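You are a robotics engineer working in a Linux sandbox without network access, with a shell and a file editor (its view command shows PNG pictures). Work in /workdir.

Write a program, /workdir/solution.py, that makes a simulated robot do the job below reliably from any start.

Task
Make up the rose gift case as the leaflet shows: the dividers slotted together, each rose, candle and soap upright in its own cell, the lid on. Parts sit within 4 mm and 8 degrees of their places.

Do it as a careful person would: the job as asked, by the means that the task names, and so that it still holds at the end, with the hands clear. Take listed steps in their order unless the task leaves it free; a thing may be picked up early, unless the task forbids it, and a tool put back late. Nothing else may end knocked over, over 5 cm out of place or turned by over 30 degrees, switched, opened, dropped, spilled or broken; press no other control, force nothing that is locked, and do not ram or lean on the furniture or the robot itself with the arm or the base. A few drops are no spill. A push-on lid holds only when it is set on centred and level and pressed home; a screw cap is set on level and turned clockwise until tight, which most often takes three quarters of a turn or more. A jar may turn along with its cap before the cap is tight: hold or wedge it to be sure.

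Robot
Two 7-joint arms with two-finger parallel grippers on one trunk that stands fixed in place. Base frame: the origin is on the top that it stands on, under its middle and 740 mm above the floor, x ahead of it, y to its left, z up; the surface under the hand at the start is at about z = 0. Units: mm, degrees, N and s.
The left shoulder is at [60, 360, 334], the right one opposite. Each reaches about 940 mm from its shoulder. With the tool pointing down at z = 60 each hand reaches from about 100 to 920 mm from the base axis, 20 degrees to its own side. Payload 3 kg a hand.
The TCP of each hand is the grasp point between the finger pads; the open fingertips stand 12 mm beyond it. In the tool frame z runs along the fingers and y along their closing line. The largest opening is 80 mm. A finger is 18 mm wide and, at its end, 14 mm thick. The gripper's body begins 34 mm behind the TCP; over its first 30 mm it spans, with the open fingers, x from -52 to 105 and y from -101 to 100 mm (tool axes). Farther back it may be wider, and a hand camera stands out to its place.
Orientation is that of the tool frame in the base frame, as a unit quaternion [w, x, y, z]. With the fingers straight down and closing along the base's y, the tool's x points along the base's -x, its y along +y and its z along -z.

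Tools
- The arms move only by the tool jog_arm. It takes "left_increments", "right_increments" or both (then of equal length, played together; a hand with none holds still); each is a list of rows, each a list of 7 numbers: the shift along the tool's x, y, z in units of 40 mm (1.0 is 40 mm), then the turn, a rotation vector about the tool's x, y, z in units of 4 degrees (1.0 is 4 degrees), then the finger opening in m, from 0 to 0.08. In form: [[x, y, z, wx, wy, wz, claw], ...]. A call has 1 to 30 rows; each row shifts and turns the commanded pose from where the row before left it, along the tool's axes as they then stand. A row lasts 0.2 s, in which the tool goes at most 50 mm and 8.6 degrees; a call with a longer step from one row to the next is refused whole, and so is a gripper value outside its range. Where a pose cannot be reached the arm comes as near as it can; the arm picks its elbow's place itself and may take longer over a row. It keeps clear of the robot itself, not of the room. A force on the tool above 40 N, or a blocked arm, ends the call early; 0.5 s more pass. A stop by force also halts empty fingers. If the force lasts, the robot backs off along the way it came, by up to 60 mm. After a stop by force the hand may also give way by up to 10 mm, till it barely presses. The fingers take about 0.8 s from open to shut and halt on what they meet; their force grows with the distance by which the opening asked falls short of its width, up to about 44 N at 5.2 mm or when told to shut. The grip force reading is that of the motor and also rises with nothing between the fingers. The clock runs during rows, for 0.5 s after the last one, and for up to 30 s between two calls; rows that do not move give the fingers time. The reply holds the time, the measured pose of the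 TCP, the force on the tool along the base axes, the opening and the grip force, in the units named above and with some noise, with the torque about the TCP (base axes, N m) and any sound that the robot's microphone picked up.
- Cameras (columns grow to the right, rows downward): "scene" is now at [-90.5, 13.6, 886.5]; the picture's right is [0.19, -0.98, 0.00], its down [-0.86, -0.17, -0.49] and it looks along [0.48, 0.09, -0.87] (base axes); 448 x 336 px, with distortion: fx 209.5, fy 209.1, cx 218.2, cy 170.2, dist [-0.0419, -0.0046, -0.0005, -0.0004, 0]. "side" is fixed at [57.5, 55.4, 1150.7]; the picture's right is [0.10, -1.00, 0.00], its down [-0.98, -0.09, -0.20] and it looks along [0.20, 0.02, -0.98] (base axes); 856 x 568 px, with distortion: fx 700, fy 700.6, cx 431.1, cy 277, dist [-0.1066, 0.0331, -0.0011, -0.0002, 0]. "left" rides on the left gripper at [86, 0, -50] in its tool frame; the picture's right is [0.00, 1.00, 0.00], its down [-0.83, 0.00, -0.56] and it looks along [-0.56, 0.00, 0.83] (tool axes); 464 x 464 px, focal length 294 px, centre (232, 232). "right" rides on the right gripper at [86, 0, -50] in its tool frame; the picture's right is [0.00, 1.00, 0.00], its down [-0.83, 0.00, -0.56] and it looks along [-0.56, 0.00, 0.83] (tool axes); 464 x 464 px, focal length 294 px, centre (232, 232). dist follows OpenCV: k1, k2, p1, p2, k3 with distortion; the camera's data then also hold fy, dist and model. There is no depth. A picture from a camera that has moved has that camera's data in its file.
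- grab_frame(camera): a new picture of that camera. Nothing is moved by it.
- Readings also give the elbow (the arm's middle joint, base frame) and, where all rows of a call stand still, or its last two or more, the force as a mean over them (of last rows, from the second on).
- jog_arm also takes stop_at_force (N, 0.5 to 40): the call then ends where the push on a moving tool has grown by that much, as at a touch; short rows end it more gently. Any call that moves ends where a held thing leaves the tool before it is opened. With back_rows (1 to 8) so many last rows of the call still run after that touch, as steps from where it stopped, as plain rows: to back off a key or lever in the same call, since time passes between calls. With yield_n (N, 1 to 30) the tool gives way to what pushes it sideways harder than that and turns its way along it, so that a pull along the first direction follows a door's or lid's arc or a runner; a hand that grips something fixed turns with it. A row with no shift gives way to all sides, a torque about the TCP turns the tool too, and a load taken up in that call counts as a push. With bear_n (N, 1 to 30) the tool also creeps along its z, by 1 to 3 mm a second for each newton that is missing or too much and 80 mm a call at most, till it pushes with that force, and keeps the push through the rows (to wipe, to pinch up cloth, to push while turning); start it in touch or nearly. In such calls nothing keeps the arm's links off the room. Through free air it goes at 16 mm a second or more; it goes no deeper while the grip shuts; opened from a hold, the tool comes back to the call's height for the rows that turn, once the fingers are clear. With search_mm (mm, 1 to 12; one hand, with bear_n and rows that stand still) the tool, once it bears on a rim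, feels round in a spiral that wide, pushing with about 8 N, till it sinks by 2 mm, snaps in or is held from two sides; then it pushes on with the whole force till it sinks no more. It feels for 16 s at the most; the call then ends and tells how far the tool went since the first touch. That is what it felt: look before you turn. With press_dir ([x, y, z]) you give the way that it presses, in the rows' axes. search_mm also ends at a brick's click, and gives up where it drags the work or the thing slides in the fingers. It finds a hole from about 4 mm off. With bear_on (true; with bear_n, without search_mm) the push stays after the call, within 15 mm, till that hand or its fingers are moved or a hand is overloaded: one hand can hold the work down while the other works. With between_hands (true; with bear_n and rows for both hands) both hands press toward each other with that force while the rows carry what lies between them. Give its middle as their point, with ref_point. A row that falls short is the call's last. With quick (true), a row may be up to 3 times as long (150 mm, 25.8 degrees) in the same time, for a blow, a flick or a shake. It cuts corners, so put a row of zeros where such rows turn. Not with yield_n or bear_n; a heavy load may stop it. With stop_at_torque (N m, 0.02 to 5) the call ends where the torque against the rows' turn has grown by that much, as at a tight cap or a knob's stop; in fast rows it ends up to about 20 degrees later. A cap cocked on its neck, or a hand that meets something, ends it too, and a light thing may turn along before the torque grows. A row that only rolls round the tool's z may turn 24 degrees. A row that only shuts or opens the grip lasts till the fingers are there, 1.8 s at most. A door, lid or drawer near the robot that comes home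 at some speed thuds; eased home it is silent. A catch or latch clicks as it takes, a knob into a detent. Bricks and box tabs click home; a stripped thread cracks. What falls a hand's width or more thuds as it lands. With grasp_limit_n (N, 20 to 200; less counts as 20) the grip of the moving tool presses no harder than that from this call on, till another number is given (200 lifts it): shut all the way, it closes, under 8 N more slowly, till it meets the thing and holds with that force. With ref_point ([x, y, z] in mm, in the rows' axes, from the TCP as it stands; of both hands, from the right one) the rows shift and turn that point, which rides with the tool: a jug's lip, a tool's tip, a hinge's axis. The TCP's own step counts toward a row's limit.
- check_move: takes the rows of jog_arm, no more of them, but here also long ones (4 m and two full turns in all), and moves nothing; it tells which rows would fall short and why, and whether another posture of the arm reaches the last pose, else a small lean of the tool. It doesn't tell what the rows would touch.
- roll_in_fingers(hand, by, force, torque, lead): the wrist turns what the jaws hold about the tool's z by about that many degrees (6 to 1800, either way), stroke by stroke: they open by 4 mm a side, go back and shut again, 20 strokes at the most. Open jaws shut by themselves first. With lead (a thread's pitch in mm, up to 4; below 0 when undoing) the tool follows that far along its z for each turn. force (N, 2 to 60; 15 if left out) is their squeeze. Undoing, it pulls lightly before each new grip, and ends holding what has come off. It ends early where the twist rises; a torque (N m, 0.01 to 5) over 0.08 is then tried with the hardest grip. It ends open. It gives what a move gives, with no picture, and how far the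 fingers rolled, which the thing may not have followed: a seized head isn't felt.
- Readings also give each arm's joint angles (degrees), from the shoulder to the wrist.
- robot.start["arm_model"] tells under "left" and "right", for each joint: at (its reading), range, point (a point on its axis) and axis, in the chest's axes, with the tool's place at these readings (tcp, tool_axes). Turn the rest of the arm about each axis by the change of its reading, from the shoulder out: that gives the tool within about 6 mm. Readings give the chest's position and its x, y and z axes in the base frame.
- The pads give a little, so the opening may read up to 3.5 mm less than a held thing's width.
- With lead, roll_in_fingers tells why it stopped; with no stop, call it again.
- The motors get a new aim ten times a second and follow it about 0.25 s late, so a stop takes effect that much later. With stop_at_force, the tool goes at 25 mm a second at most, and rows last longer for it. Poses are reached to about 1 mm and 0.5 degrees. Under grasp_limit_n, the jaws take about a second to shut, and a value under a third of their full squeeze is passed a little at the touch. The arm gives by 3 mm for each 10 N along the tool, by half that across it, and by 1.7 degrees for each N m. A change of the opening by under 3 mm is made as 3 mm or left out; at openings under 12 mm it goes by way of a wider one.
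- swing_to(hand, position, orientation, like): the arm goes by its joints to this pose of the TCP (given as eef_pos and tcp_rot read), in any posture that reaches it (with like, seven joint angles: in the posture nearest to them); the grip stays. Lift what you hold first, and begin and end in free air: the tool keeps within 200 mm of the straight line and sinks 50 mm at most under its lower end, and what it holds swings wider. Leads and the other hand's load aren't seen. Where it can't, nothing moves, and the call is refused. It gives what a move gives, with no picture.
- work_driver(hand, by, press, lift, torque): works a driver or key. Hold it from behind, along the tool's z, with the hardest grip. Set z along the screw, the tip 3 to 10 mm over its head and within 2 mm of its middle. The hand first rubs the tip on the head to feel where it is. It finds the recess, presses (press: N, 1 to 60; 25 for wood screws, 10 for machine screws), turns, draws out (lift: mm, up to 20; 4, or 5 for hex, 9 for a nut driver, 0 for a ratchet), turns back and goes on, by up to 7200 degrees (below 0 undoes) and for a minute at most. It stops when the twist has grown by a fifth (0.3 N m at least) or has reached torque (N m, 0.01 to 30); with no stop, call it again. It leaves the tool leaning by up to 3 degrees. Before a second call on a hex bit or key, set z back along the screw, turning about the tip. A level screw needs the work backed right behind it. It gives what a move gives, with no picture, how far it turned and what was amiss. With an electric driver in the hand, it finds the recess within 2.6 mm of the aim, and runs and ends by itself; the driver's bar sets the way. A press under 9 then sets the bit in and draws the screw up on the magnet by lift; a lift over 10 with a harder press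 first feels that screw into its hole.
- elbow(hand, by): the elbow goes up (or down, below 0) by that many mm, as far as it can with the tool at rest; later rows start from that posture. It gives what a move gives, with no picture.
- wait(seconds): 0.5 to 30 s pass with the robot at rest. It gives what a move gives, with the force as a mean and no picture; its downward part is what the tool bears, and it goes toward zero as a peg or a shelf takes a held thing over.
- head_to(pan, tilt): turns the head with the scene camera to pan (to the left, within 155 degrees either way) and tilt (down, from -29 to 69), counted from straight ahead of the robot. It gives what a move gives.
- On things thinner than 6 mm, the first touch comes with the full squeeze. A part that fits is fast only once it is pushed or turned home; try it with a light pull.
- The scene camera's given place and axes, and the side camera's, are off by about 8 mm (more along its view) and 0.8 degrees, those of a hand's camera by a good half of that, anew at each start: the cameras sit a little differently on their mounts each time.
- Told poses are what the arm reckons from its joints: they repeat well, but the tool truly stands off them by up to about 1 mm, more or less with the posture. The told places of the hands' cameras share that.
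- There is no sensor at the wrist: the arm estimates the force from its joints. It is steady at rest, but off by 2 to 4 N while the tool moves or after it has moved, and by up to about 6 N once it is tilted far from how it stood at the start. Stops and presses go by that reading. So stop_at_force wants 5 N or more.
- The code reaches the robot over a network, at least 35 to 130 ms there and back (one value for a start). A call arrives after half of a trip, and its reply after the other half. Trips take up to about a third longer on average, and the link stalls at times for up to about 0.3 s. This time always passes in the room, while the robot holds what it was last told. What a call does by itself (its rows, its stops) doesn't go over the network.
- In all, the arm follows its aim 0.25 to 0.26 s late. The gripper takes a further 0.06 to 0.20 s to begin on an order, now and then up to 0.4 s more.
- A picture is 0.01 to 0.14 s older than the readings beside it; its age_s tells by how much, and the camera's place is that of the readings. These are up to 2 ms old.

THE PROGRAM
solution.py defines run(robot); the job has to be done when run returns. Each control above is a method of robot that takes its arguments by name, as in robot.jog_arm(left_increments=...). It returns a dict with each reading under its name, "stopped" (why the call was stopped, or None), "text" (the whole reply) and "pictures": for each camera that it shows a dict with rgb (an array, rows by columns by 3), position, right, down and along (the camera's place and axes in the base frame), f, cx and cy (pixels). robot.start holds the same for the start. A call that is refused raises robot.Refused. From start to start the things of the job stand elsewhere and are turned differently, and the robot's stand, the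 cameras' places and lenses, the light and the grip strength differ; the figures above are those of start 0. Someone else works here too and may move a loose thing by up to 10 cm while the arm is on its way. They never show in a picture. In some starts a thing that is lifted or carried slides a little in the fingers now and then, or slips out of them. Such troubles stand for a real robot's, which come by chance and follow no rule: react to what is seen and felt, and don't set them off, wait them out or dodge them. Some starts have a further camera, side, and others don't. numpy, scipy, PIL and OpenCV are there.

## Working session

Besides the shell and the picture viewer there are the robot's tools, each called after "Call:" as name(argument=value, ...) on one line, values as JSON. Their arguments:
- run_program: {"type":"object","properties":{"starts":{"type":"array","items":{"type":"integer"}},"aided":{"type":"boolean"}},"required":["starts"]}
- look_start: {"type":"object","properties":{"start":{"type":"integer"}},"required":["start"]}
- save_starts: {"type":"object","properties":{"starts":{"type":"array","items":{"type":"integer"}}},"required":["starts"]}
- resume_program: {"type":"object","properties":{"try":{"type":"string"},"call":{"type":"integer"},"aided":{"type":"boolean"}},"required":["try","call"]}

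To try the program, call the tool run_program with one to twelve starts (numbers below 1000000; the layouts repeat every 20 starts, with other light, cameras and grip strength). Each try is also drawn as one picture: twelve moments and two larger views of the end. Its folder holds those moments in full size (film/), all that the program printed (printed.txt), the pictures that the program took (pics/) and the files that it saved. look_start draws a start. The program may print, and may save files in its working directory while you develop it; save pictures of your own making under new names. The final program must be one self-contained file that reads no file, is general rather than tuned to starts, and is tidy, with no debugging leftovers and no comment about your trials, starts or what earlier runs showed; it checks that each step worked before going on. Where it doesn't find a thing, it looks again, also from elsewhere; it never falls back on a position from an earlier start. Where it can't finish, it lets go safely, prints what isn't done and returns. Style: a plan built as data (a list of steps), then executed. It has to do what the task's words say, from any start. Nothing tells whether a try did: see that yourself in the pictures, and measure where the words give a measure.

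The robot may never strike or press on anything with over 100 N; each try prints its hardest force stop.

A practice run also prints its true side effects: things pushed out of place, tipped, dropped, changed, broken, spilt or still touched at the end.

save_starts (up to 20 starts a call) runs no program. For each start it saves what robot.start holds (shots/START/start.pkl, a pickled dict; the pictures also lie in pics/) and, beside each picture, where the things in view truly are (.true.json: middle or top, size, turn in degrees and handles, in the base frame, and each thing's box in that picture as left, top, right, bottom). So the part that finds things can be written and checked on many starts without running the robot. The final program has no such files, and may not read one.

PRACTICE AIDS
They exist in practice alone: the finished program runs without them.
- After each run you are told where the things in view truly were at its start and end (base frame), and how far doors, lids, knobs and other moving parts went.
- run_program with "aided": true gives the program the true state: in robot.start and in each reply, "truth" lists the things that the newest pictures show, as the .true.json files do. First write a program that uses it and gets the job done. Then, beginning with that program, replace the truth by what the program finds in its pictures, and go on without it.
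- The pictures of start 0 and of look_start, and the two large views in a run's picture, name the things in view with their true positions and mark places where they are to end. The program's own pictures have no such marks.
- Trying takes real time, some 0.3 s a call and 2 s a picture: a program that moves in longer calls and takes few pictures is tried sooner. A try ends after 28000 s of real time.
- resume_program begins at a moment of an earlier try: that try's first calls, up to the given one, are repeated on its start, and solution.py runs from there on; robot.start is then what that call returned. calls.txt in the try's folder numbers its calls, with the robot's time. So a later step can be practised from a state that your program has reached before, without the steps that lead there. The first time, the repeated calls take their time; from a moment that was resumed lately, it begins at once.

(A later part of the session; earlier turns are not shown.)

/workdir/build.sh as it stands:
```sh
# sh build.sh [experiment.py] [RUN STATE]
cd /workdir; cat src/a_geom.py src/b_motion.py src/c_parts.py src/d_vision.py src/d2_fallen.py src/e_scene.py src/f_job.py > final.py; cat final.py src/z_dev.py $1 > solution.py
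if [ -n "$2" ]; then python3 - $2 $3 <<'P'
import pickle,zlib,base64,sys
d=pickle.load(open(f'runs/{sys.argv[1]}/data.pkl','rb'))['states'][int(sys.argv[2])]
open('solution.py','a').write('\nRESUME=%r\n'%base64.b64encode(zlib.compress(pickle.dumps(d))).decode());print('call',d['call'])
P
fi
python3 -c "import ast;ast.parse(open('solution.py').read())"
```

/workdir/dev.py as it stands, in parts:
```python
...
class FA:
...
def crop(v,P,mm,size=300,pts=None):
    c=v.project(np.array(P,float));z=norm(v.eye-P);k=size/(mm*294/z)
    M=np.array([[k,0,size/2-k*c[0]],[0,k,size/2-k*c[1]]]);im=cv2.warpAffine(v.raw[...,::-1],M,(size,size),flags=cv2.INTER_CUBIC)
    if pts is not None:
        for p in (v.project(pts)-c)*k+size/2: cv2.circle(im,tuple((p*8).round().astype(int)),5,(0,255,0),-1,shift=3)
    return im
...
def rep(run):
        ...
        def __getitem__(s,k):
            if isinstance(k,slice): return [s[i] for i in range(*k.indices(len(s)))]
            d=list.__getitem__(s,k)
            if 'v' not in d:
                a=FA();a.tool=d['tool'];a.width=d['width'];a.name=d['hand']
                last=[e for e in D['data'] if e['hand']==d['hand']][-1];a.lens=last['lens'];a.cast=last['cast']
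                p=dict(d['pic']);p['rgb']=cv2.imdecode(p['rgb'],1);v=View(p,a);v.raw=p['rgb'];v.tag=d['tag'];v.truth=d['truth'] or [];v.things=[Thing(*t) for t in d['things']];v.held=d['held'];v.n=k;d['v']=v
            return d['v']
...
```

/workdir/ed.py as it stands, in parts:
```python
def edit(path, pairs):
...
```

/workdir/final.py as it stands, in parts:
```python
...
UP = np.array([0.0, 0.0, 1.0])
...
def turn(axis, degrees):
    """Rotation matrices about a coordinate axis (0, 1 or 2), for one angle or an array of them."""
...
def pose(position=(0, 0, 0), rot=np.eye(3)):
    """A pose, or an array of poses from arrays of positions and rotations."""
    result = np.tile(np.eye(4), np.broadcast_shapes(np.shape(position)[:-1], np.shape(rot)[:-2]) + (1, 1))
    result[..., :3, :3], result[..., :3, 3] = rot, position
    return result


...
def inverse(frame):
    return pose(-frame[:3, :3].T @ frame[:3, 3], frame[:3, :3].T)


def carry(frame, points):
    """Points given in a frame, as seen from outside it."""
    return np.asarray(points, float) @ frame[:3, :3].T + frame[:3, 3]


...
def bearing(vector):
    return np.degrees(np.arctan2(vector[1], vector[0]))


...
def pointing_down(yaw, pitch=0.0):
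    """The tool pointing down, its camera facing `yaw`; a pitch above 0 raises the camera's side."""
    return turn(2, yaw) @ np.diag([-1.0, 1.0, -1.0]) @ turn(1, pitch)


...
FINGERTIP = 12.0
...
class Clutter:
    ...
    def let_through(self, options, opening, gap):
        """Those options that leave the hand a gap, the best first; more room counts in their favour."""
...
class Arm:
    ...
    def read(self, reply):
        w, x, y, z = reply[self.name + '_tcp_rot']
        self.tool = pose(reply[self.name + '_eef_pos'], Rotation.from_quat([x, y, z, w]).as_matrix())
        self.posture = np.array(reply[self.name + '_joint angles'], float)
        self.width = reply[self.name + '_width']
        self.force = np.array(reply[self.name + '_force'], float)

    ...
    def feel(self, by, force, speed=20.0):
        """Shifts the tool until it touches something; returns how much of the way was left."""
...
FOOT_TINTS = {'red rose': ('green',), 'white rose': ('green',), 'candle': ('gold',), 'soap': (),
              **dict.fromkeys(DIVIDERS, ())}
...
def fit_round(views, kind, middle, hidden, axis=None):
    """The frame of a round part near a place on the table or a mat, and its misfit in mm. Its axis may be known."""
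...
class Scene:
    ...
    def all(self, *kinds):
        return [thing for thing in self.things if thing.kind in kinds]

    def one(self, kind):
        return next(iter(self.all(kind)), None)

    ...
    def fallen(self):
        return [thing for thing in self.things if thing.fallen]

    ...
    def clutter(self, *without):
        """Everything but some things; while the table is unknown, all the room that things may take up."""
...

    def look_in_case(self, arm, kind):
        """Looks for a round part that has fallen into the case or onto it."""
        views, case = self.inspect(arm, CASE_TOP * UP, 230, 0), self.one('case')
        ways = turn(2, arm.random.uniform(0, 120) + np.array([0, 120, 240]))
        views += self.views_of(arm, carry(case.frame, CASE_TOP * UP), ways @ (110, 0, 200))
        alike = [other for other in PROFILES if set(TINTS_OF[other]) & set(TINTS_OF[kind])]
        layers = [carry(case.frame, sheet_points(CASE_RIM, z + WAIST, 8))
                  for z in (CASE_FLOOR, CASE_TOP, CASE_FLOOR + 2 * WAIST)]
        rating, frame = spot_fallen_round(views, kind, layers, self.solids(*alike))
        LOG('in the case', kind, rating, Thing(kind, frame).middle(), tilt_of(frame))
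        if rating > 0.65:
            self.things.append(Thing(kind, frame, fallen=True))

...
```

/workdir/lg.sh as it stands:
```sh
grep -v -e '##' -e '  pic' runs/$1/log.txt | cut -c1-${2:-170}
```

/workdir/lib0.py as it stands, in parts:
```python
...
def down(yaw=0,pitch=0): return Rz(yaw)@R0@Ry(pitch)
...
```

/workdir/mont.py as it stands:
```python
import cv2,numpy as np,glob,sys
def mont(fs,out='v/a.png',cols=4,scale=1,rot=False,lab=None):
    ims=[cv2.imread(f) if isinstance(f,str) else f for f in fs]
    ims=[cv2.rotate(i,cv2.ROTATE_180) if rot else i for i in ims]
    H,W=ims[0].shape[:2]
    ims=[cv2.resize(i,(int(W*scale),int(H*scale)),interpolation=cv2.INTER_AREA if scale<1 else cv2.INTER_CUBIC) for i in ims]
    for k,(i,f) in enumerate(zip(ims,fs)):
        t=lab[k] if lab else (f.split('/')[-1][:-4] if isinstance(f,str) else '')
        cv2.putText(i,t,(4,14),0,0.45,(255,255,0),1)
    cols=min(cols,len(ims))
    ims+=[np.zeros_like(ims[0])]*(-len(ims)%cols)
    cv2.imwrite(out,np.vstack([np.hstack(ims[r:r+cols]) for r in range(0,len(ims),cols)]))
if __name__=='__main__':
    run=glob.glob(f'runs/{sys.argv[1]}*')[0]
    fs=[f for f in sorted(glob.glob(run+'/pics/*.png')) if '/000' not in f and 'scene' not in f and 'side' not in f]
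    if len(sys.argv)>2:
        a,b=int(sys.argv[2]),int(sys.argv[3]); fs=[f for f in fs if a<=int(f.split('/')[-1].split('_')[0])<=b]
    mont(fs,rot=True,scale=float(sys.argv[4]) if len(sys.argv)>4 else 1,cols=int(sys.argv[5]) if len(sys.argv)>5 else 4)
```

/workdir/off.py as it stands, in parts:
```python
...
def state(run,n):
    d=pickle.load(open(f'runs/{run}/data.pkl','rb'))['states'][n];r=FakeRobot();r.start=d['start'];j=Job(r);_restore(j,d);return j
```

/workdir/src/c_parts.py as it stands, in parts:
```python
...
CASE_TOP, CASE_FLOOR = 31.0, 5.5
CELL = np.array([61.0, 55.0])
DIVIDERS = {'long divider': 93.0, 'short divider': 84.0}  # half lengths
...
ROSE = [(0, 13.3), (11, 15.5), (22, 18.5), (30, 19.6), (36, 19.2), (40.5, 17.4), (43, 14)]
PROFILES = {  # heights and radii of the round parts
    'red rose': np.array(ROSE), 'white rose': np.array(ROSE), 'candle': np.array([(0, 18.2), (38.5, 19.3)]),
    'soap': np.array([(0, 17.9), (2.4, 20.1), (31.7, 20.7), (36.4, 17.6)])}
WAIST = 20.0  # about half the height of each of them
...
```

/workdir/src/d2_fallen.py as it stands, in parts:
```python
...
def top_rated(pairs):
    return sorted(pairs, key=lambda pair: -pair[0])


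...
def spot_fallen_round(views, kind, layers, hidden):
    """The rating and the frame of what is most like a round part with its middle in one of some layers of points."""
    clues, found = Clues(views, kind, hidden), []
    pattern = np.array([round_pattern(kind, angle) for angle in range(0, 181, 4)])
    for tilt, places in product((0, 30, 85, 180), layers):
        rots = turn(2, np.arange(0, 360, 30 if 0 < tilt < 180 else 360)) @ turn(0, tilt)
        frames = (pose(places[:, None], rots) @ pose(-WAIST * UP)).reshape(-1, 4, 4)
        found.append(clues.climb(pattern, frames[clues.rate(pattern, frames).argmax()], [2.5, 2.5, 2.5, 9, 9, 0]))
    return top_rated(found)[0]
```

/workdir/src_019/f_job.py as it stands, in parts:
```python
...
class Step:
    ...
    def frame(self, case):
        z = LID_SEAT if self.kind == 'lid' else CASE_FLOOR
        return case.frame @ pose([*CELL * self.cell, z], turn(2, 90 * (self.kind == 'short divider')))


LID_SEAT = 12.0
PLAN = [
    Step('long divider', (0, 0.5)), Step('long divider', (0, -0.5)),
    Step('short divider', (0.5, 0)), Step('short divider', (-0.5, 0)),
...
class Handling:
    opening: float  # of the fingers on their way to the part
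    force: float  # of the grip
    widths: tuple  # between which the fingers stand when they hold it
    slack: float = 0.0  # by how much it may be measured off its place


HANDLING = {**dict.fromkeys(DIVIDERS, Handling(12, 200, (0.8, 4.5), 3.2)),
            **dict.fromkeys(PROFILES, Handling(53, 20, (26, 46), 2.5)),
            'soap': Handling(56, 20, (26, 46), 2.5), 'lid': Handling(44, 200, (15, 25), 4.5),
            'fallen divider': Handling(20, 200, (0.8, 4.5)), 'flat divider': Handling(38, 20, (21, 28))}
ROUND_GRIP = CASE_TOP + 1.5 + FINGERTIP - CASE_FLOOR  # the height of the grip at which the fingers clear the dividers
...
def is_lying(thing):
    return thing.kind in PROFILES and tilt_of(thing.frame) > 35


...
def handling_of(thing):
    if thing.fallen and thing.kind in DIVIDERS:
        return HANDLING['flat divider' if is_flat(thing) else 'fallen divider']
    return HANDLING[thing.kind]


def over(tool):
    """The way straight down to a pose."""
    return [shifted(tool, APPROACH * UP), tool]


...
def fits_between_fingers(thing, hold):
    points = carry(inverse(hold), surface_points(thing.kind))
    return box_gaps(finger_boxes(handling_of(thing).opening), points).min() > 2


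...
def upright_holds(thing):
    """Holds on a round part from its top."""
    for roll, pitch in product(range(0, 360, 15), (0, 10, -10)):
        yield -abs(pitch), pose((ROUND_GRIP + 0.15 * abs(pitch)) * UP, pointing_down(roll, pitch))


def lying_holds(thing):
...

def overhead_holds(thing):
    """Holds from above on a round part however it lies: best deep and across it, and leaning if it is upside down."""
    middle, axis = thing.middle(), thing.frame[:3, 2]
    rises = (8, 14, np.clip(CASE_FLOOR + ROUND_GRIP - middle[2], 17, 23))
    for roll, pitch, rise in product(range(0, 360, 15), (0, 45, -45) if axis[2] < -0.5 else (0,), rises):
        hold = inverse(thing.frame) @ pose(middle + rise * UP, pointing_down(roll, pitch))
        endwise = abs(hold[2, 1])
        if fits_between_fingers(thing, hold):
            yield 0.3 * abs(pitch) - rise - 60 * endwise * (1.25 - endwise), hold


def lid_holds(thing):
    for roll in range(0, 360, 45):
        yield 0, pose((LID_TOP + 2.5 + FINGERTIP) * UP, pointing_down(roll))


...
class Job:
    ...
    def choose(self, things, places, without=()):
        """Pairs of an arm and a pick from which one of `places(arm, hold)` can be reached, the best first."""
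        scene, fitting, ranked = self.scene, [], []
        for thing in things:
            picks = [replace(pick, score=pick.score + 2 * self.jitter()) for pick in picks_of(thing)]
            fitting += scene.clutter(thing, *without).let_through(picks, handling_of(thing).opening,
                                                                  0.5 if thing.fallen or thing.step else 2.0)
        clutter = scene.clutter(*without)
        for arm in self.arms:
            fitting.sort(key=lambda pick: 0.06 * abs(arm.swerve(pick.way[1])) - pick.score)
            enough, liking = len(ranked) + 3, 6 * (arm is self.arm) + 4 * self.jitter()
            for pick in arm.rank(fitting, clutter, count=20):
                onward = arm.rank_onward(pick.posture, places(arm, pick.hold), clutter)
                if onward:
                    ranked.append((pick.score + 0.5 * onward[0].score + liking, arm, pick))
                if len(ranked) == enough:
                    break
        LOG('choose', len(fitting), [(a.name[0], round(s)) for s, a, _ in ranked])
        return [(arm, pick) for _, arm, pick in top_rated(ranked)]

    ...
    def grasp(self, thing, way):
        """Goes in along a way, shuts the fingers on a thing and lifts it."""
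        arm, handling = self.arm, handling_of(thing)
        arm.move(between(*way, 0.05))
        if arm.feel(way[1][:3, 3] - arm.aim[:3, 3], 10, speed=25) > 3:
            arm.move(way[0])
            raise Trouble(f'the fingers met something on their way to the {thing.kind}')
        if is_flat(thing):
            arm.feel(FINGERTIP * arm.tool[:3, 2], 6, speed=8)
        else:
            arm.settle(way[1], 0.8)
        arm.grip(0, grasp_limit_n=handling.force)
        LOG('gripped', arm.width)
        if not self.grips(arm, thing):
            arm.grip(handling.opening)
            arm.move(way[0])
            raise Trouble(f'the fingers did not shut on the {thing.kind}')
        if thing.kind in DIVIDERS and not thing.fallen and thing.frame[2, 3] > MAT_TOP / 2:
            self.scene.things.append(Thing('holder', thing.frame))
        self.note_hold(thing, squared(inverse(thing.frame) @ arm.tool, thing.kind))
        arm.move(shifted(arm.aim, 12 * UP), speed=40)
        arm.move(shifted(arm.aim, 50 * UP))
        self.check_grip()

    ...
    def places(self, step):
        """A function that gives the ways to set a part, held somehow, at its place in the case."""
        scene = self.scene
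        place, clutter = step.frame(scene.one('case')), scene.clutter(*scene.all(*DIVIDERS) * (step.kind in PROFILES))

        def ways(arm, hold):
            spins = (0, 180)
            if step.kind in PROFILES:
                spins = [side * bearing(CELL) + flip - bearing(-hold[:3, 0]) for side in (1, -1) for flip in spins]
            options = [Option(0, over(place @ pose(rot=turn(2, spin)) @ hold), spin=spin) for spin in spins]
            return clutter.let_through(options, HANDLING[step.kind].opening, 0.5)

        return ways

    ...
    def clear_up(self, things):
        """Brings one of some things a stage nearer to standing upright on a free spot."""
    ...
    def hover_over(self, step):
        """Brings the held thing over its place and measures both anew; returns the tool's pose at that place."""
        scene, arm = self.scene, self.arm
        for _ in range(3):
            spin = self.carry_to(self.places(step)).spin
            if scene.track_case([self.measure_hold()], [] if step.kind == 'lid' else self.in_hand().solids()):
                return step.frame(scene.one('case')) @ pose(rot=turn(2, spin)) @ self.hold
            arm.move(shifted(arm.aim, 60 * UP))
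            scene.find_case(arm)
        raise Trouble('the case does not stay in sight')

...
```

```bash
cd /workdir; cat > e1.py <<'E'
exec(open('ed.py').read())
edit('src/d2_fallen.py',[('''[2.5, 2.5, 2.5, 9, 9, 0]))
    return top_rated(found)[0]
''','''[2.5, 2.5, 2.5, 9, 9, 0]))
    rating, frame = top_rated(found)[0]

    def misfit(way_up):
        return min(fit_round(views, kind, carry(way_up, WAIST * UP), hidden, way_up[:3, 2])[1], 9) - 0.08 * way_up[2, 2]

    if not FOOT_TINTS[kind]:  # then only its outline tells its ends apart
        frame = min(frame, frame @ pose(PROFILES[kind][-1, 0] * UP, turn(0, 180)), key=misfit)
    return rating, frame
''')])
edit('src/f_job.py',[('''    slack: float = 0.0  # by how much it may be measured off its place
''','''    slack: float = 0.0  # by how much it may be measured off its place
    deeper: float = 0.0  # by how much it is held deeper, and so let go higher, than the dividers leave room for
'''),("'soap': Handling(56, 20, (26, 46), 2.5),","'soap': Handling(56, 20, (26, 46), 2.5, 5.5),"),
('''    for roll, pitch in product(range(0, 360, 15), (0, 10, -10)):
        yield -abs(pitch), pose((ROUND_GRIP + 0.15 * abs(pitch)) * UP, pointing_down(roll, pitch))
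''','''    height = ROUND_GRIP - HANDLING[thing.kind].deeper
    for roll, pitch in product(range(0, 360, 15), (0, 10, -10)):
        yield -abs(pitch), pose((height + 0.15 * abs(pitch)) * UP, pointing_down(roll, pitch))
'''),
('''        return case.frame @ pose([*CELL * self.cell, z], turn(2, 90 * (self.kind == 'short divider')))
''','''        return case.frame @ pose([*CELL * self.cell, z], turn(2, 90 * (self.kind == 'short divider')))

    def tool(self, case, hold, spin):
        """Where a hand lets go of the part."""
        return self.frame(case) @ pose(HANDLING[self.kind].deeper * UP, turn(2, spin)) @ hold
'''),
("place, clutter = step.frame(scene.one('case')), scene.clutter(","case, clutter = scene.one('case'), scene.clutter("),
("over(place @ pose(rot=turn(2, spin)) @ hold), spin=spin)","over(step.tool(case, hold, spin)), spin=spin)"),
("return step.frame(scene.one('case')) @ pose(rot=turn(2, spin)) @ self.hold","return step.tool(scene.one('case'), self.hold, spin)"),
])
E
python3 e1.py; sh lg.sh 019_start16 150 | awk '/state 21 /{p=1} p' | head -120
```

```text
  state 21 call 754 
lid [362.6  78.   29.3] 12.11 565 642
===== lid
  state 22 call 762 
choose 8 [('r', 123), ('r', 116), ('r', 112), ('l', 86), ('l', 83), ('l', 83)]
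hold right lid [362.6  78.   29.3] [ 0.   0.  71.5] 180.0 -45.0 [ 49.1  20.5   5.3 116.2   0.8  55.3  18.8]
gripped 21.5
put down at [ 439.8 -274.4   71.8] 179.66
left 6.6
===== lid
  state 23 call 778 
case [-0.8 -0.  -0.4 -0.   0.  -0.1] 0.78
in cell candle [-0.4  0. ] 0.78 1.0
offset 0.4
case [-0.1  0.1 -0.2 -0.  -0.   0.1] 0.79
in cell candle [ 0.4 -1.2] 0.8 1.0
offset 1.26
case [ 0.2 -0.2 -0.3 -0.  -0.  -0.1] 0.84
in cell soap [ 0.4 -0.4] 0.68 1.0
offset 0.57
case [-0.1 -0.  -0.3  0.  -0.   0.1] 0.8
in cell soap [-1.6  0.4] 0.72 1.0
offset 1.65
case [-0.2  0.3 -0.5  0.   0.  -0. ] 0.86
in cell white rose [0.  1.2] 0.32 1.0
offset 1.2
case [ 0.5 -0.4 -0.   0.   0.  -0. ] 0.76
in cell red rose [-1.2  0.8] 0.69 0.91
offset 1.44
case [-0.2  0.1 -0.   0.   0.   0. ] 0.76
in cell red rose [-0.4  0.4] 0.69 0.91
offset 0.57
case [-0.3  0.1 -0.2  0.   0.   0. ] 0.83
in cell red rose [0.  0.4] 0.68 0.89
offset 0.4
case [-0.  -0.1 -0.1  0.   0.  -0. ] 0.76
in cell red rose [-4.4 -0.4] 0.5 1.0
offset 4.42
TROUBLE the red rose is off its place 
===== red rose at (-1, -1)
  state 24 call 814 
choose 18 [('r', 64), ('r', 60), ('r', 56), ('l', 8), ('l', 9), ('l', 8)]
hold right red rose [405.7 -10.9  25.5] [ 0.  0. 39.] 180.0 104.97 [ 47.4  14.5  -2.  139.2   1.1  26.3  29.5]
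gripped 40.3
TROUBLE the red rose has slipped out 
===== red rose at (-1, -1)
  state 25 call 826 
case [0.3 0.3 0.  0.  0.  0. ] 0.92
in the case red rose 1.02 [406.2  -2.   22.9] 77.54
===== red rose at (-1, -1)
  state 26 call 848 
choose 10 []
choose 22 []
choose 10 [('r', 16), ('r', -30), ('r', 6), ('l', 19), ('l', 11), ('l', 8)]
hold left red rose [406.2  -2.   22.9] [-1.6 21.  24.7] 102.46 151.15 [ 41.9  15.7   4.1 137.4  -2.4  27.  -12. ]
TROUBLE the fingers met something on their way to the red rose 
===== red rose at (-1, -1)
  state 27 call 858 
case [ 0.7  0.1 -0.   0.  -0.   0. ] 0.92
in the case red rose 0.98 [405.7  -1.6  24.5] 75.92
===== red rose at (-1, -1)
  state 28 call 881 
choose 8 []
choose 18 []
choose 8 [('r', 30), ('r', 26), ('r', -23), ('l', 40), ('l', 39), ('l', 27)]
hold left red rose [405.7  -1.6  24.5] [-1.1 19.4 24.9] 104.08 150.45 [ 49.9  15.6  -3.4 137.5   2.   27.  -15.2]
TROUBLE the fingers met something on their way to the red rose 
===== red rose at (-1, -1)
  state 29 call 888 
case [-0.6 -0.3 -0.   0.   0.  -0. ] 0.9
in the case red rose 1.0 [406.   -2.2  23.6] 79.89
===== red rose at (-1, -1)
  state 30 call 914 
choose 8 []
choose 18 []
choose 8 [('r', 19), ('r', 18), ('r', 17), ('l', 47), ('l', 43), ('l', 43)]
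hold left red rose [406.   -2.2  23.6] [-1.8 20.5 23.7] 100.11 -28.62 [  41.9   15.6    4.1  137.4   -2.4   27.  -192. ]
TROUBLE the fingers met something on their way to the red rose 
===== red rose at (-1, -1)
  state 31 call 923 
case [ 0.7  0.   0.1 -0.  -0.   0. ] 0.92
in the case red rose 1.01 [405.4  -1.1  24.3] 76.76
===== red rose at (-1, -1)
  state 32 call 946 
choose 8 []
choose 18 []
choose 8 [('r', 20), ('r', 14), ('r', 2), ('l', 1), ('l', 9), ('l', 7)]
hold right red rose [405.4  -1.1  24.3] [-1.6 19.6 24.6] 103.24 -160.41 [ 41.4  15.4   4.4 137.9  -2.6  26.8 -12.1]
gripped 42.9
TROUBLE the right arm stopped in row 2 (right hand): the held thing left the tool; the commanded pose is now the measured one 
===== red rose at (-1, -1)
  state 33 call 960 
case [ 0.4  1.7  0.1  0.  -0.  -0.4] 0.91
in the case red rose 0.96 [397.   -0.8  24.3] 81.42
===== red rose at (-1, -1)
  state 34 call 983 
choose 2 []
choose 16 []
choose 2 [('r', 9), ('r', -8), ('l', -5), ('l', -12)]
hold right red rose [397.   -0.8  24.3] [-0.1 20.  23. ] 98.58 -9.09 [ 43.3  14.7   3.3 139.   -1.9  26.4 -86.8]
gripped 41.1
TROUBLE the red rose has slipped out 
===== red rose at (-1, -1)
  state 35 call 998 
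case [ 1.3 -1.   0.1  0.   0.   0.5] 0.91
in the case red rose 0.99 [405.7   4.   23.1] 81.9
===== red rose at (-1, -1)
  state 36 call 1019 
choose 4 []
choose 16 []
choose 4 [('r', 25), ('r', 21), ('r', 0), ('l', -3), ('l', -26), ('l', -18)]
hold right red rose [405.7   4.   23.1] [-0.1 21.2 23. ] 98.1 12.87 [  42.4   15.8    3.8  137.1   -2.3   27.1 -191.9]
gripped 35.9
TROUBLE the right arm stopped in row 2 (right hand): the held thing left the tool; the commanded pose is now the measured one 
===== red rose at (-1, -1)
  state 37 call 1029 
case [-0.   2.   0.   0.   0.  -0.6] 0.92
in the case red rose 0.95 [398.5   2.6  24. ] 76.86
===== red rose at (-1, -1)
  state 38 call 1052 
```

```bash
cd /workdir; awk '/state 26 /{p=1} /state 27 /{p=0} p' runs/019_start16/log.txt | cut -c1-200;  awk '/state 36 /{p=1} /state 37 /{p=0} p' runs/019_start16/log.txt | cut -c1-200; cat > t51.py <<'E'
exec(open('dev.py').read())
R=rep('019_start16');ks=[k for k in range(len(R)) if 'look_in_case' in list.__getitem__(R,k)['tag']];print(ks)
ks=[k for k in ks if k>130][:4]
mont([crop(R[k],np.array([400,10,25.]),180,480) for k in ks],cols=4)
E
python3 t51.py
```

```text
  state 26 call 848 
choose 10 []
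choose 22 []
choose 10 [('r', 16), ('r', -30), ('r', 6), ('l', 19), ('l', 11), ('l', 8)]
hold left red rose [406.2  -2.   22.9] [-1.6 21.  24.7] 102.46 151.15 [ 41.9  15.7   4.1 137.4  -2.4  27.  -12. ]
  ## 849 swing r 1217.8 [473.3 -31.2 541. ] [ 13   7  24  78   6 109  -8] 0 F [-0.6 -0.9  0.2] w 0.0  
  ## 850 swing r 1220.5 [ 400.5 -468.9  559.8] [-12 -33  -4 117  -2  96   4] 0 F [-2.4 -2.1  2.5] w 0.0  
  ## 851 jog_a l 1221.5 [400.2 470.  560.3] [-13 -33  -3 117  -2  96   4] 2 F [1.8 1.6 0.6] w 53.3  
  ## 852 swing l 1224.0 [432.8  16.5 128.6] [ 36  13   6 136  -4  31 -10] 0 F [ 0.6  1.6 -0.4] w 53.3  
  ## 853 swing l 1224.9 [406.2  -1.7 104.3] [ 41  16   5 137  -3  27 -11] 0 F [ 1.9  0.9 -1.6] w 53.3  
  ## 855 jog_a l 1225.8 [406.5  -2.2 101.8] [ 41  16   5 137  -3  27 -11] 1 F [ 2.   0.4 -1.3] w 53.3  
  ## 856 jog_a l 1228.8 [406.9  -2.8  56.6] [ 41  23   5 136  -4  21 -11] 12 F [ 1.3  0.8 -0.6] w 53.3 stopped in row 12 (left hand): the force on the tool changed by as much as was asked; the command
  ## 857 jog_a l 1230.1 [405.   -0.9 105. ] [ 40  15   5 138  -4  26 -11] 3 F [ 1.9  1.9 -0.2] w 53.3  
TROUBLE the fingers met something on their way to the red rose 
  ## 858 jog_a l 1231.3 [405.   -1.2 130. ] [ 40  12   6 138  -3  30 -11] 3 F [ 1.9  1.6 -0.4] w 53.3  
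===== red rose at (-1, -1)
  state 36 call 1019 
choose 4 []
choose 16 []
choose 4 [('r', 25), ('r', 21), ('r', 0), ('l', -3), ('l', -26), ('l', -18)]
hold right red rose [405.7   4.   23.1] [-0.1 21.2 23. ] 98.1 12.87 [  42.4   15.8    3.8  137.1   -2.3   27.1 -191.9]
  ## 1020 jog_a r 1551.8 [425.1 109.1 160.5] [ 53  43  -5  79  10  95 -45] 2 F [-2.6 -2.   1.9] w 52.9  
  ## 1021 swing r 1556.1 [405.4   3.8 104.3] [  38   16    8  137   -5   27 -190] 0 F [-0.3 -1.4 -1.5] w 52.9  
  ## 1023 jog_a r 1557.0 [405.6   3.5 101.2] [  37   16    8  137   -5   27 -190] 1 F [ 0.1 -0.9 -0.5] w 52.9  
  ## 1024 jog_a r 1560.1 [407.1   3.9  45.9] [  40   25    5  136   -6   20 -189] 12 F [ 0.7 -4.4  5.2] w 52.9  
  ## 1025 jog_a r 1560.9 [406.7   4.1  45.4] [  40   25    5  136   -7   20 -189] 1 F [ 0.  -6.3  6. ] w 53.3  
  ## 1026 jog_a r 1561.7 [406.1   4.3  45.1] [  40   25    5  136   -7   20 -189] 1 F [ 1.1 -6.2  5.8] w 53.3  
  ## 1027 jog_a r 1563.9 [405.8   5.   44.8] [  40   25    6  135   -7   20 -189] 2 F [ 1.5 -1.3  6.8] w 35.9  
gripped 35.9
  ## 1028 jog_a r 1565.5 [404.2   4.3  56.5] [  39   23    6  136   -6   22 -189] 2 F [ 1.  -3.5  1.6] w 8.1 stopped in row 2 (right hand): the held thing left the tool; the commanded pose is now the 
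TROUBLE the right arm stopped in row 2 (right hand): the held thing left the tool; the commanded pose is now the measured one 
  ## 1029 jog_a r 1567.5 [403.6   3.6 125. ] [  37   13   10  137   -4   31 -191] 7 F [ 0.4 -1.8  0.6] w 0.0  
===== red rose at (-1, -1)
[143, 144, 145, 146, 149, 150, 151, 152, 155, 156, 157, 158, 161, 162, 163, 164, 167, 168, 169, 170, 173, 174, 175, 176, 179, 180, 181, 182, 185, 186, 187, 188, 189, 190, 191]
```

View /workdir/v/a.png

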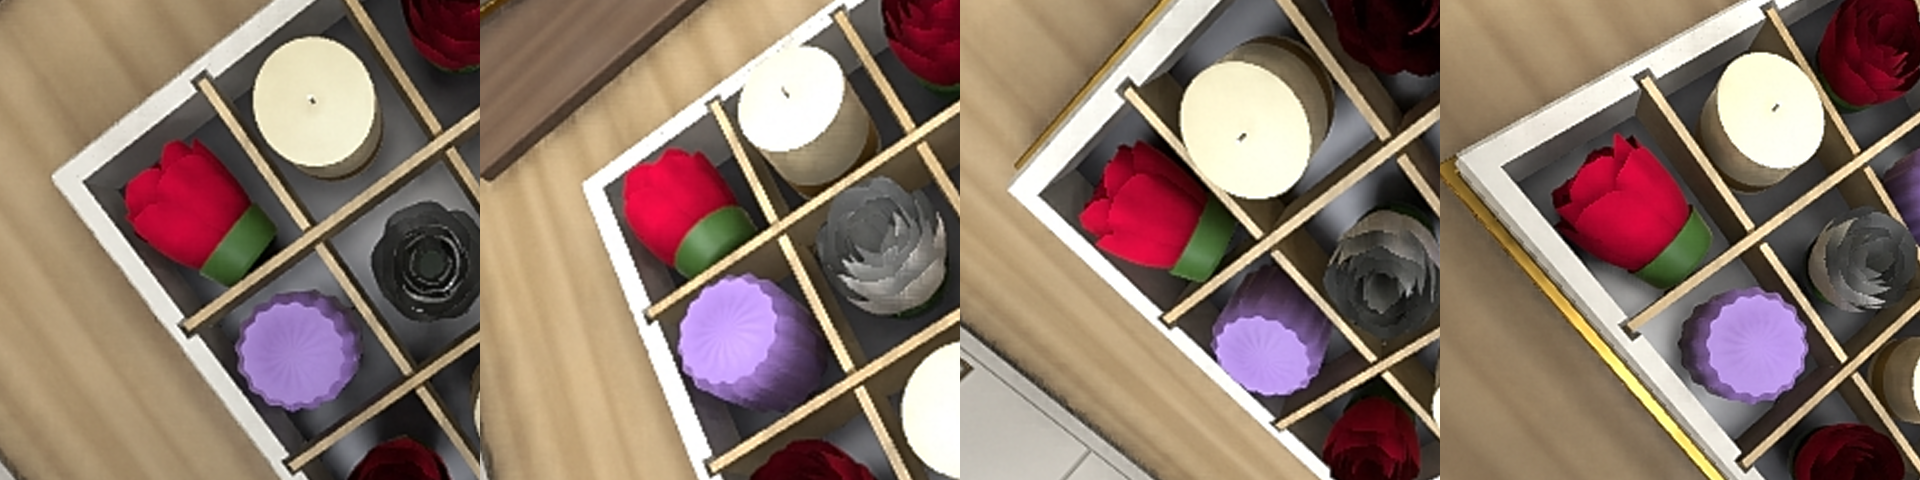

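```bash
cd /workdir; python3 - <<'E'
exec(open('dev.py').read())
R=rep('019_start16')
for k in (143,149,173,179):
  print([t for t in R[k].truth if 'rose' in t['name'] and t['tilt']>20])
print([t for t in R[143].truth if t['tilt']<20])
E
grep -h -A1 "^hold.*rose" runs/018*/log.txt | grep -c hold; for f in runs/01[2789]*/log.txt; do awk '/^hold/{k=$3 $4; s=$0; gsub(/[\[\]]/," ",s); split(s,a," ")} /^gripped/{if(k~/rose/) printf "%s@%s/%s ", $2,a[10],a[11]}' $f; done
```

```text
[{'name': 'rose bloom', 'centre': [406.0, -2.0, 23.0], 'size': [41.0, 40.0, 42.0], 'yaw': 9.0, 'tilt': 78, 'foot_top_z': [-8.0, 53.0]}]
[{'name': 'rose bloom', 'centre': [406.0, -2.0, 23.0], 'size': [41.0, 40.0, 42.0], 'yaw': 9.0, 'tilt': 78, 'foot_top_z': [-8.0, 53.0]}]
[{'name': 'rose bloom', 'centre': [406.0, 3.0, 23.0], 'size': [41.0, 40.0, 42.0], 'yaw': -2.0, 'tilt': 78, 'foot_top_z': [-8.0, 53.0]}]
[{'name': 'rose bloom', 'centre': [398.0, 2.0, 23.0], 'size': [41.0, 40.0, 42.0], 'yaw': -6.0, 'tilt': 78, 'foot_top_z': [-1.0, 47.0]}]
[{'name': 'gift case', 'centre': [350.0, 55.0, 16.0], 'size': [208.0, 190.0, 31.0], 'yaw': -90.0, 'tilt': 0, 'foot_top_z': [0.0, 31.0]}, {'name': 'long divider', 'centre': [323.0, 55.0, 18.0], 'size': [186.0, 3.0, 26.0], 'yaw': -90.0, 'tilt': 0, 'foot_top_z': [5.0, 31.0]}, {'name': 'short divider', 'centre': [350.0, 24.0, 18.0], 'size': [168.0, 3.0, 26.0], 'yaw': 0.0, 'tilt': 0, 'foot_top_z': [5.0, 31.0]}, {'name': 'long divider', 'centre': [378.0, 55.0, 18.0], 'size': [186.0, 3.0, 26.0], 'yaw': -90.0, 'tilt': 0, 'foot_top_z': [5.0, 31.0]}, {'name': 'short divider', 'centre': [351.0, 86.0, 18.0], 'size': [168.0, 3.0, 26.0], 'yaw': -180.0, 'tilt': 0, 'foot_top_z': [5.0, 31.0]}, {'name': 'votive candle', 'centre': [352.0, -6.0, 25.0], 'size': [38.0, 37.0, 40.0], 'yaw':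 161.0, 'tilt': 0, 'foot_top_z': [5.0, 45.0]}, {'name': 'votive candle', 'centre': [350.0, 116.0, 25.0], 'size': [38.0, 37.0, 40.0], 'yaw': -158.0, 'tilt': 0, 'foot_top_z': [5.0, 45.0]}, {'name': 'rose bloom', 'centre': [295.0, -6.0, 26.0], 'size': [41.0, 40.0, 42.0], 'yaw': -128.0, 'tilt': 0, 'foot_top_z': [5.0, 47.0]}, {'name': 'rose bloom', 'centre': [294.0, 115.0, 26.0], 'size': [41.0, 40.0, 42.0], 'yaw': -133.0, 'tilt': 0, 'foot_top_z': [5.0, 47.0]}, {'name': 'rose bloom', 'centre': [405.0, 116.0, 26.0], 'size': [41.0, 40.0, 42.0], 'yaw': -63.0, 'tilt': 0, 'foot_top_z': [5.0, 47.0]}, {'name': 'round soap', 'centre': [405.0, 53.0, 24.0], 'size': [41.0, 40.0, 38.0], 'yaw': 162.0, 'tilt': 0, 'foot_top_z': [5.0, 43.0]}, {'name': 'round soap', 'centre': [296.0, 55.0, 24.0], 'size': [41.0, 40.0, 38.0], 'yaw': 38.0, 'tilt': 0, 'foot_top_z': [5.0, 43.0]}, {'name': 'rose bloom', 'centre': [350.0, 55.0, 26.0], 'size': [41.0, 40.0, 42.0], 'yaw': -48.0, 'tilt': 0, 'foot_top_z': [5.0, 47.0]}, {'name': 'clear case lid', 'centre': [442.0, -278.0, 48.0], 'size': [206.0, 188.0, 80.0], 'yaw': 171.0, 'tilt': 3, 'foot_top_z': [0.0, 96.0]}, {'name': 'gift case leaflet', 'centre': [635.0, 55.0, 133.0], 'size': [420.0, 193.0, 265.0], 'yaw': -90.0, 'tilt': 0, 'foot_top_z': [0.0, 265.0]}]
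34
39.1@39./180.0 39.5@39./180.0 39.9@39./180.0 39.1@27.6/120.0 39.9@39./180.0 39.5@29.2/110.0 39.1@39./180.0 39.8@39./180.0 39.4@39./180.0 39.8@39./180.0 39.8@39./180.0 39.4@39./180.0 39.1@39./180.0 39.8@39./180.0 39.6@39./180.0 39.8@40.5/170.0 39.8@39./180.0 39.4@39./180.0 40.0@39./180.0 39.7@39./180.0 39.7@39./180.0 39.7@39./180.0 39.5@39./180.0 39.5@39./180.0 39.8@39./180.0 39.8@40.5/170.0 39.5@39./180.0 39.5@39./180.0 39.3@39./180.0 39.4@39./180.0 39.4@39./180.0 39.4@39./180.0 39.4@40.5/170.0 39.1@39./180.0 39.4@39./180.0 39.4@39./180.0 39.5@39./180.0 39.3@39./180.0 39.3@39./180.0 39.9@39./180.0 39.3@39./180.0 39.9@38.2/171.34 39.9@39./180.0 39.3@39./180.0 39.5@28./120.0 39.7@39./180.0 39.3@39./180.0 39.5@39./180.0 39.5@39./180.0 39.9@39./180.0 39.8@28./125.0 39.8@39./180.0 39.4@39./180.0 39.4@39./180.0 39.4@28./120.0 39.4@39./180.0 39.8@28./110.0 39.4@29.2/115.0 39.8@39./180.0 39.5@39./180.0 39.5@39./180.0 39.3@39./180.0 39.5@39./180.0 39.3@29.9/130.0 39.3@39./180.0 39.5@39./180.0 39.4@39./180.0 39.3@39./180.0 39.8@39./180.0 39.5@28./125.0 39.3@39./180.0 39.9@39./180.0 39.4@39./180.0 39.3@39./180.0 39.6@39./180.0 39.5@28./120.0 39.6@39./180.0 39.0@28./130.0 39.7@39./180.0 39.4@39./180.0 40.0@39./180.0 39.7@39./180.0 39.4@40.5/170.0 40.0@28./125.0 39.2@39./180.0 39.6@39./180.0 39.2@39./180.0 39.6@39./180.0 39.2@39./180.0 40.0@39./180.0 39.2@39./180.0 40.3@39./180.0 42.9@24.6/103.24 41.1@23./98.58 35.9@23./98.1 42.9@24.7/103.14 37.4@25.4/106.6 39.8@28./125.0 39.4@39./180.0 39.8@39./180.0 39.8@39./180.0 39.4@39./180.0 40.1@39./180.0 39.8@39./180.0 39.4@39./180.0 
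```

```bash
cd /workdir; cat > e1.py <<'E'
exec(open('ed.py').read())
edit('src/f_job.py',[(('def overhead_holds(','def lid_holds('),'''def overhead_holds(thing):
    """Holds from above on a round part however it lies: across its widest part, or by its ends if they are flat.

    They are best deep, and leaning if it is upside down."""
    tapered, axis = 'rose' in thing.kind, thing.frame[:3, 2]
    middle = carry(thing.frame, (ROSE_SHOULDER if tapered and abs(axis[2]) < 0.5 else WAIST) * UP)
    rises = (8, 14, np.clip(CASE_FLOOR + ROUND_GRIP - middle[2], 17, 23))
    for roll, pitch, rise in product(range(0, 360, 10), (0, 45, -45) if axis[2] < -0.5 else (0,), rises):
        hold = inverse(thing.frame) @ pose(middle + rise * UP, pointing_down(bearing(axis) + roll, pitch))
        endwise = abs(hold[2, 1])
        if (endwise < 0.2 or endwise > 0.97 and not tapered) and fits_between_fingers(thing, hold):
            yield 0.3 * abs(pitch) - rise - 60 * endwise * (1 - endwise), hold


'''),
('''            fitting += scene.clutter(thing, *without).let_through(picks, handling_of(thing).opening,
                                                                  0.5 if thing.fallen or thing.step else 2.0)
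''','''            opening = handling_of(thing).opening
            if thing.fallen and thing.kind in PROFILES:
                picks = scene.clutter(thing, *without, *scene.all('case', *DIVIDERS)).let_through(picks, opening, 2.5)
            gap = 0.5 if thing.fallen or thing.step else 2.0
            fitting += scene.clutter(thing, *without).let_through(picks, opening, gap)
'''),
('''            arm.feel(FINGERTIP * arm.tool[:3, 2], 6, speed=8)
''','''            arm.feel(FINGERTIP * arm.tool[:3, 2], 6, speed=8)
        elif thing.fallen and is_lying(thing):
            arm.feel(-3.5 * UP, 6, speed=8)
''')])
edit('src/c_parts.py',[("PROFILES = {","ROSE_SHOULDER = 33.0\nPROFILES = {")])
E
python3 e1.py; cat > t52.py <<'E'
exec(open('off.py').read())
def LOG(*a): print(*a)
j=state('019_start16',26);t=j.scene.fallen()[0]
def take(things,places):
    c=j.choose(things,places);print('take',things[0].kind,things[0].middle(),len(c));return False
j.take=take
try: j.clear_up([t])
except Trouble as e: print(e)
E
time python3 t52.py; sh build.sh "" 019_start16 26
```

```text
choose 2 []
take red rose [406.2   -2.05  22.94] 0
choose 6 [('l', 20)]
choose 48 [('r', 109), ('r', 104), ('r', 103), ('l', 87), ('l', 71), ('l', 70)]
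take candle [351.26  -5.79  25.5 ] 6
choose 48 [('r', 94), ('r', 90), ('r', 86), ('l', 77), ('l', 72), ('l', 71)]
take red rose [294.66  -6.23  25.5 ] 6
choose 0 []
take soap [404.62  53.25  25.5 ] 0
choose 38 [('r', 109), ('r', 104), ('r', 104), ('l', 59), ('l', 58), ('l', 63)]
take white rose [348.81  54.81  25.5 ] 6
choose 8 [('r', 119), ('r', 115), ('r', 110), ('l', 115), ('l', 104), ('l', 100)]
take lid [ 440.3  -275.82    7.82] 6
choose 48 [('r', 112), ('r', 95), ('r', 102), ('l', 58), ('l', 56), ('l', 56)]
call 848Traceback (most recent call last):
  File "/workdir/t52.py", line 7, in <module>
    try: j.clear_up([t])
         ~~~~~~~~~~^^^^^
  File "<string>", line 467, in clear_up
  File "<string>", line 494, in make_room
  File "<string>", line 494, in <genexpr>
  File "<string>", line 492, in make_room
  File "<string>", line 186, in look_closely
  File "<string>", line 118, in pair_over
  File "<string>", line 108, in views_of
  File "<string>", line 389, in go_look
  File "<string>", line 346, in reach
  File "<string>", line 258, in swing
  File "<string>", line 274, in swing_once
AttributeError: 'FakeRobot' object has no attribute 'swing_to'

real	0m34.439s
user	0m34.399s
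sys	0m0.203s
```

```bash
cd /workdir; cat > e1.py <<'E'
exec(open('ed.py').read())
edit('src/f_job.py',[('''    deeper: float = 0.0  # by how much it is held deeper, and so let go higher, than the dividers leave room for
''',''),("'soap': Handling(56, 20, (26, 46), 2.5, 5.5),","'soap': Handling(56, 20, (26, 46), 2.5),"),
('''    """Holds on a round part from its top."""
    height = ROUND_GRIP - HANDLING[thing.kind].deeper
    for roll, pitch in product(range(0, 360, 15), (0, 10, -10)):
        yield -abs(pitch), pose((height + 0.15 * abs(pitch)) * UP, pointing_down(roll, pitch))
''','''    """Holds on a round part from its top; on the short soap with its bevel, deeper where there is room."""
    for roll, pitch, deeper in product(range(0, 360, 15), (0, 10, -10), (0, 5.5) if thing.kind == 'soap' else (0,)):
        height = ROUND_GRIP + 0.15 * abs(pitch) - deeper
        yield 8 * deeper - abs(pitch), pose(height * UP, pointing_down(roll, pitch))
'''),
('''        """Where a hand lets go of the part."""
        return self.frame(case) @ pose(HANDLING[self.kind].deeper * UP, turn(2, spin)) @ hold
''','''        """Where a hand lets go of the part; its fingers stay over the dividers."""
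        lift = max(ROUND_GRIP - hold[2, 3], 0) if self.kind in PROFILES else 0
        return self.frame(case) @ pose(lift * UP, turn(2, spin)) @ hold
''')])
E
python3 e1.py; sh build.sh "" 019_start16 26
```

```text
call 848
```

Call:
resume_program(try="019_start16", call=848, aided=true)

```text
start 16: the program ran to its end; ended at 1823 s after 368 calls; force stops 10, the hardest at 43 N; side effects: none; picture: runs/023_start16/film.png
truly, at the start (base frame, mm): gift case middle [350.0, 55.0, 16.0], turned -90.0 degrees; long divider middle [200.0, 296.0, 21.0], turned -84.0 degrees; short divider middle [228.0, -248.0, 21.0], turned -86.0 degrees; long divider middle [240.0, 300.0, 21.0], turned -84.0 degrees; short divider middle [268.0, -245.0, 21.0], turned -86.0 degrees; votive candle middle [327.0, -150.0, 28.0], turned 104.0 degrees; votive candle middle [328.0, -240.0, 28.0], turned -86.0 degrees; rose bloom middle [334.0, -318.0, 29.0], turned -86.0 degrees; rose bloom middle [387.0, -119.0, 29.0], turned -131.0 degrees; rose bloom middle [433.0, -195.0, 29.0], turned -153.0 degrees; rose bloom middle [439.0, -289.0, 29.0], turned -51.0 degrees; round soap middle [475.0, -97.0, 24.0], turned 146.0 degrees; round soap middle [496.0, -229.0, 27.0], turned 4.0 degrees; rose bloom middle [514.0, -378.0, 18.0], turned -132.0 degrees; clear case lid middle [366.0, 296.0, 48.0], turned 7.0 degrees; gift case leaflet middle [635.0, 55.0, 133.0], turned -90.0 degrees
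truly, at the end (base frame, mm): gift case middle [350.0, 55.0, 16.0], turned -90.0 degrees; long divider middle [323.0, 55.0, 18.0], turned -90.0 degrees; short divider middle [350.0, 24.0, 18.0], turned 0.0 degrees; long divider middle [378.0, 55.0, 18.0], turned -90.0 degrees; short divider middle [351.0, 86.0, 18.0], turned -180.0 degrees; votive candle middle [350.0, -7.0, 25.0], turned 134.0 degrees; votive candle middle [350.0, 116.0, 25.0], turned -158.0 degrees; rose bloom middle [510.0, 500.0, 18.0], turned 85.0 degrees; rose bloom middle [295.0, -6.0, 26.0], turned -128.0 degrees; rose bloom middle [294.0, 115.0, 26.0], turned -133.0 degrees; rose bloom middle [405.0, 116.0, 26.0], turned -63.0 degrees; round soap middle [405.0, 53.0, 24.0], turned 162.0 degrees; round soap middle [296.0, 55.0, 24.0], turned 38.0 degrees; rose bloom middle [350.0, 55.0, 26.0], turned -48.0 degrees; clear case lid middle [442.0, -278.0, 48.0], turned 171.0 degrees
candle at (-1, 0): the left arm finds no way
red rose at (-1, -1): the left arm stopped in row 11 (left hand): the force on the tool passed its limit at 40 N (the readings are from after the stop); the commanded pose is now the measured one
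red rose at (-1, -1): the left arm stopped in row 9 (left hand): the force on the tool passed its limit at 40 N (the readings are from after the stop); the commanded pose is now the measured one
red rose at (-1, -1): the left arm stopped in row 10 (left hand): the force on the tool passed its limit at 43 N (the readings are from after the stop); the commanded pose is now the measured one
red rose at (-1, -1): the left arm stopped in row 10 (left hand): the force on the tool passed its limit at 40 N (the readings are from after the stop); the commanded pose is now the measured one
red rose at (-1, -1): the left arm stopped in row 10 (left hand): the force on the tool passed its limit at 43 N (the readings are from after the stop); the commanded pose is now the measured one
red rose at (-1, -1): the left arm stopped in row 10 (left hand): the force on the tool passed its limit at 40 N (the readings are from after the stop); the commanded pose is now the measured one
red rose at (-1, -1): the left arm stopped in row 11 (left hand): the force on the tool passed its limit at 40 N (the readings are from after the stop); the commanded pose is now the measured one
red rose at (-1, -1): the left arm stopped in row 11 (left hand): the force on the tool passed its limit at 40 N (the readings are from after the stop); the commanded pose is now the measured one
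red rose at (-1, -1): the left arm stopped in row 9 (left hand): the force on the tool passed its limit at 40 N (the readings are from after the stop); the commanded pose is now the measured one
red rose at (-1, -1): the left arm stopped in row 10 (left hand): the force on the tool passed its limit at 40 N (the readings are from after the stop); the commanded pose is now the measured one
Not done: red rose at (-1, -1), lid
```

```bash
cd /workdir; sh lg.sh 023_start16 170 | head -90
```

```text
===== red rose at (-1, -1)
  state 0 call 848 
choose 2 []
choose 6 [('l', 20)]
choose 48 [('r', 109), ('r', 104), ('r', 103), ('l', 87), ('l', 71), ('l', 70)]
hold right candle [351.3  -5.8  25.5] [ 0.  0. 39.] 180.0 150.0 [ 53.2  10.7  -2.4 145.5   1.1  23.9 -10.2]
gripped 36.6
put down at [365.1 225.   47.1] 179.54
left 2.1
===== candle at (-1, 0)
  state 1 call 865 
choose 6 [('l', 22)]
hold left red rose [406.2  -2.   22.9] [-1.4 18.3 37. ] 102.46 -85.53 [ -16.6   36.3   60.9  131.4  -51.3   41.5 -176.3]
gripped 37.0
TROUBLE the left arm finds no way 
===== candle at (-1, 0)
  state 2 call 878 
put down at [531.2 500.   36.3] 167.54
left 2.5
found [('candle', 364.0, 225.0, 28.0, 0)]
choose 72 [('r', 126), ('r', 123), ('r', 119), ('l', 98), ('l', 91), ('l', 90)]
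hold right candle [364.  225.4  28. ] [ 0.  0. 39.] 180.0 -90.0 [ 38.   39.7  27.3 100.9 -24.3  45.3 -12.7]
round (array([1. , 0.2, 0.5]), np.float64(0.9424194635496637), np.float32(0.88502336))
gripped 37.0
case [-0.5  0.2 -0.4  0.   0.  -0.1] 0.75
lowered [-1.2 -1.4  1.4] [-0.2  0.2 -0.5]
case [ 0.8 -0.3 -0.2  0.  -0.   0.1] 0.76
in cell candle [-0.4  0.8] 0.85 1.0
offset 0.89
===== red rose at (-1, -1)
  state 3 call 926 
found [('red rose', 508.0, 499.0, 19.0, 74)]
close rating 1.08
closely [508.9 499.7  17.6] 75.68 [1.  0.  0.2]
choose 48 [('l', 94), ('l', 49), ('l', 86)]
hold left red rose [508.9 499.7  17.6] [ 0.  0. 28.] 120.0 -90.32 [ -23.4   22.5    7.5  128.1   -9.9   45.1 -187.6]
round (array([-0.7, -0.4, -0.6]), np.float64(0.8039853898059226), np.float32(0.9995467))
TROUBLE the left arm stopped in row 11 (left hand): the force on the tool passed its limit at 40 N (the readings are from after the stop); the commanded pose is now the m
===== red rose at (-1, -1)
  state 4 call 948 
===== red rose at (-1, -1)
  state 5 call 956 
found [('red rose', 508.0, 499.0, 18.0, 74)]
close rating 1.07
closely [507.9 499.7  16.6] 83.46 [ 1.  -0.   0.1]
choose 41 [('l', 25), ('l', 32), ('l', 32)]
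hold left red rose [507.9 499.7  16.6] [ 0.  0. 28.] 115.0 -90.05 [ -23.1   24.1    7.7  125.7  -10.8   48.8 -187.6]
round (array([ 0.3, -0.1,  0.9]), np.float64(0.8274486098797373), np.float32(0.98483366))
TROUBLE the left arm stopped in row 9 (left hand): the force on the tool passed its limit at 40 N (the readings are from after the stop); the commanded pose is now the me
===== red rose at (-1, -1)
  state 6 call 977 
===== red rose at (-1, -1)
  state 7 call 984 
found [('red rose', 508.0, 500.0, 20.0, 74)]
close rating 1.09
closely [507.9 499.9  16.8] 83.21 [1.  0.  0.1]
choose 41 [('l', 22), ('l', 13), ('l', 16)]
hold left red rose [507.9 499.9  16.8] [-0.   9.9 29.2] 115.0 -89.95 [ -23.1   22.6    7.6  126.1  -10.    49.6 -187.5]
round (array([ 0.6, -0.3,  0.5]), np.float64(0.8277954123159974), np.float32(0.98039216))
TROUBLE the left arm stopped in row 10 (left hand): the force on the tool passed its limit at 43 N (the readings are from after the stop); the commanded pose is now the m
===== red rose at (-1, -1)
  state 8 call 1007 
===== red rose at (-1, -1)
  state 9 call 1015 
found [('red rose', 508.0, 500.0, 19.0, 74)]
close rating 1.08
closely [509.  499.8  16.8] 76.69 [1.  0.  0.2]
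choose 47 [('l', 55), ('l', 51), ('l', 47)]
hold left red rose [509.  499.8  16.8] [ 0.  0. 28.] 115.0 -111.07 [ -24.2   20.9    7.7  131.7   -9.2   39.3 -187.8]
round (array([-0.6, -0.4, -0.1]), np.float64(0.8497941867438686), np.float32(1.0))
TROUBLE the left arm stopped in row 10 (left hand): the force on the tool passed its limit at 40 N (the readings are from after the stop); the commanded pose is now the m
===== red rose at (-1, -1)
  state 10 call 1038 
===== red rose at (-1, -1)
  state 11 call 1045 
found [('red rose', 508.0, 499.0, 18.0, 81)]
close rating 1.07
closely [508.4 499.7  16.5] 79.62 [1.  0.  0.2]
choose 42 [('l', 64), ('l', 45), ('l', 36)]
hold left red rose [508.4 499.7  16.5] [ 0.  0. 28.] 115.0 -89.79 [ -22.7   22.2    6.6  129.1   -9.    43.4 -187.5]
round (array([-0.1, -0.3,  0.6]), np.float64(0.7982391757428191), np.float32(0.997274))
TROUBLE the left arm stopped in row 10 (left hand): the force on the tool passed its limit at 43 N (the readings are from after the stop); the commanded pose is now the m
===== red rose at (-1, -1)
  state 12 call 1066 
===== red rose at (-1, -1)
  state 13 call 1074 
found [('red rose', 508.0, 500.0, 19.0, 74)]
close rating 1.08
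closely [508.6 499.7  17.1] 78.94 [1.  0.  0.2]
choose 42 [('l', 43), ('l', 50), ('l', 45)]
```

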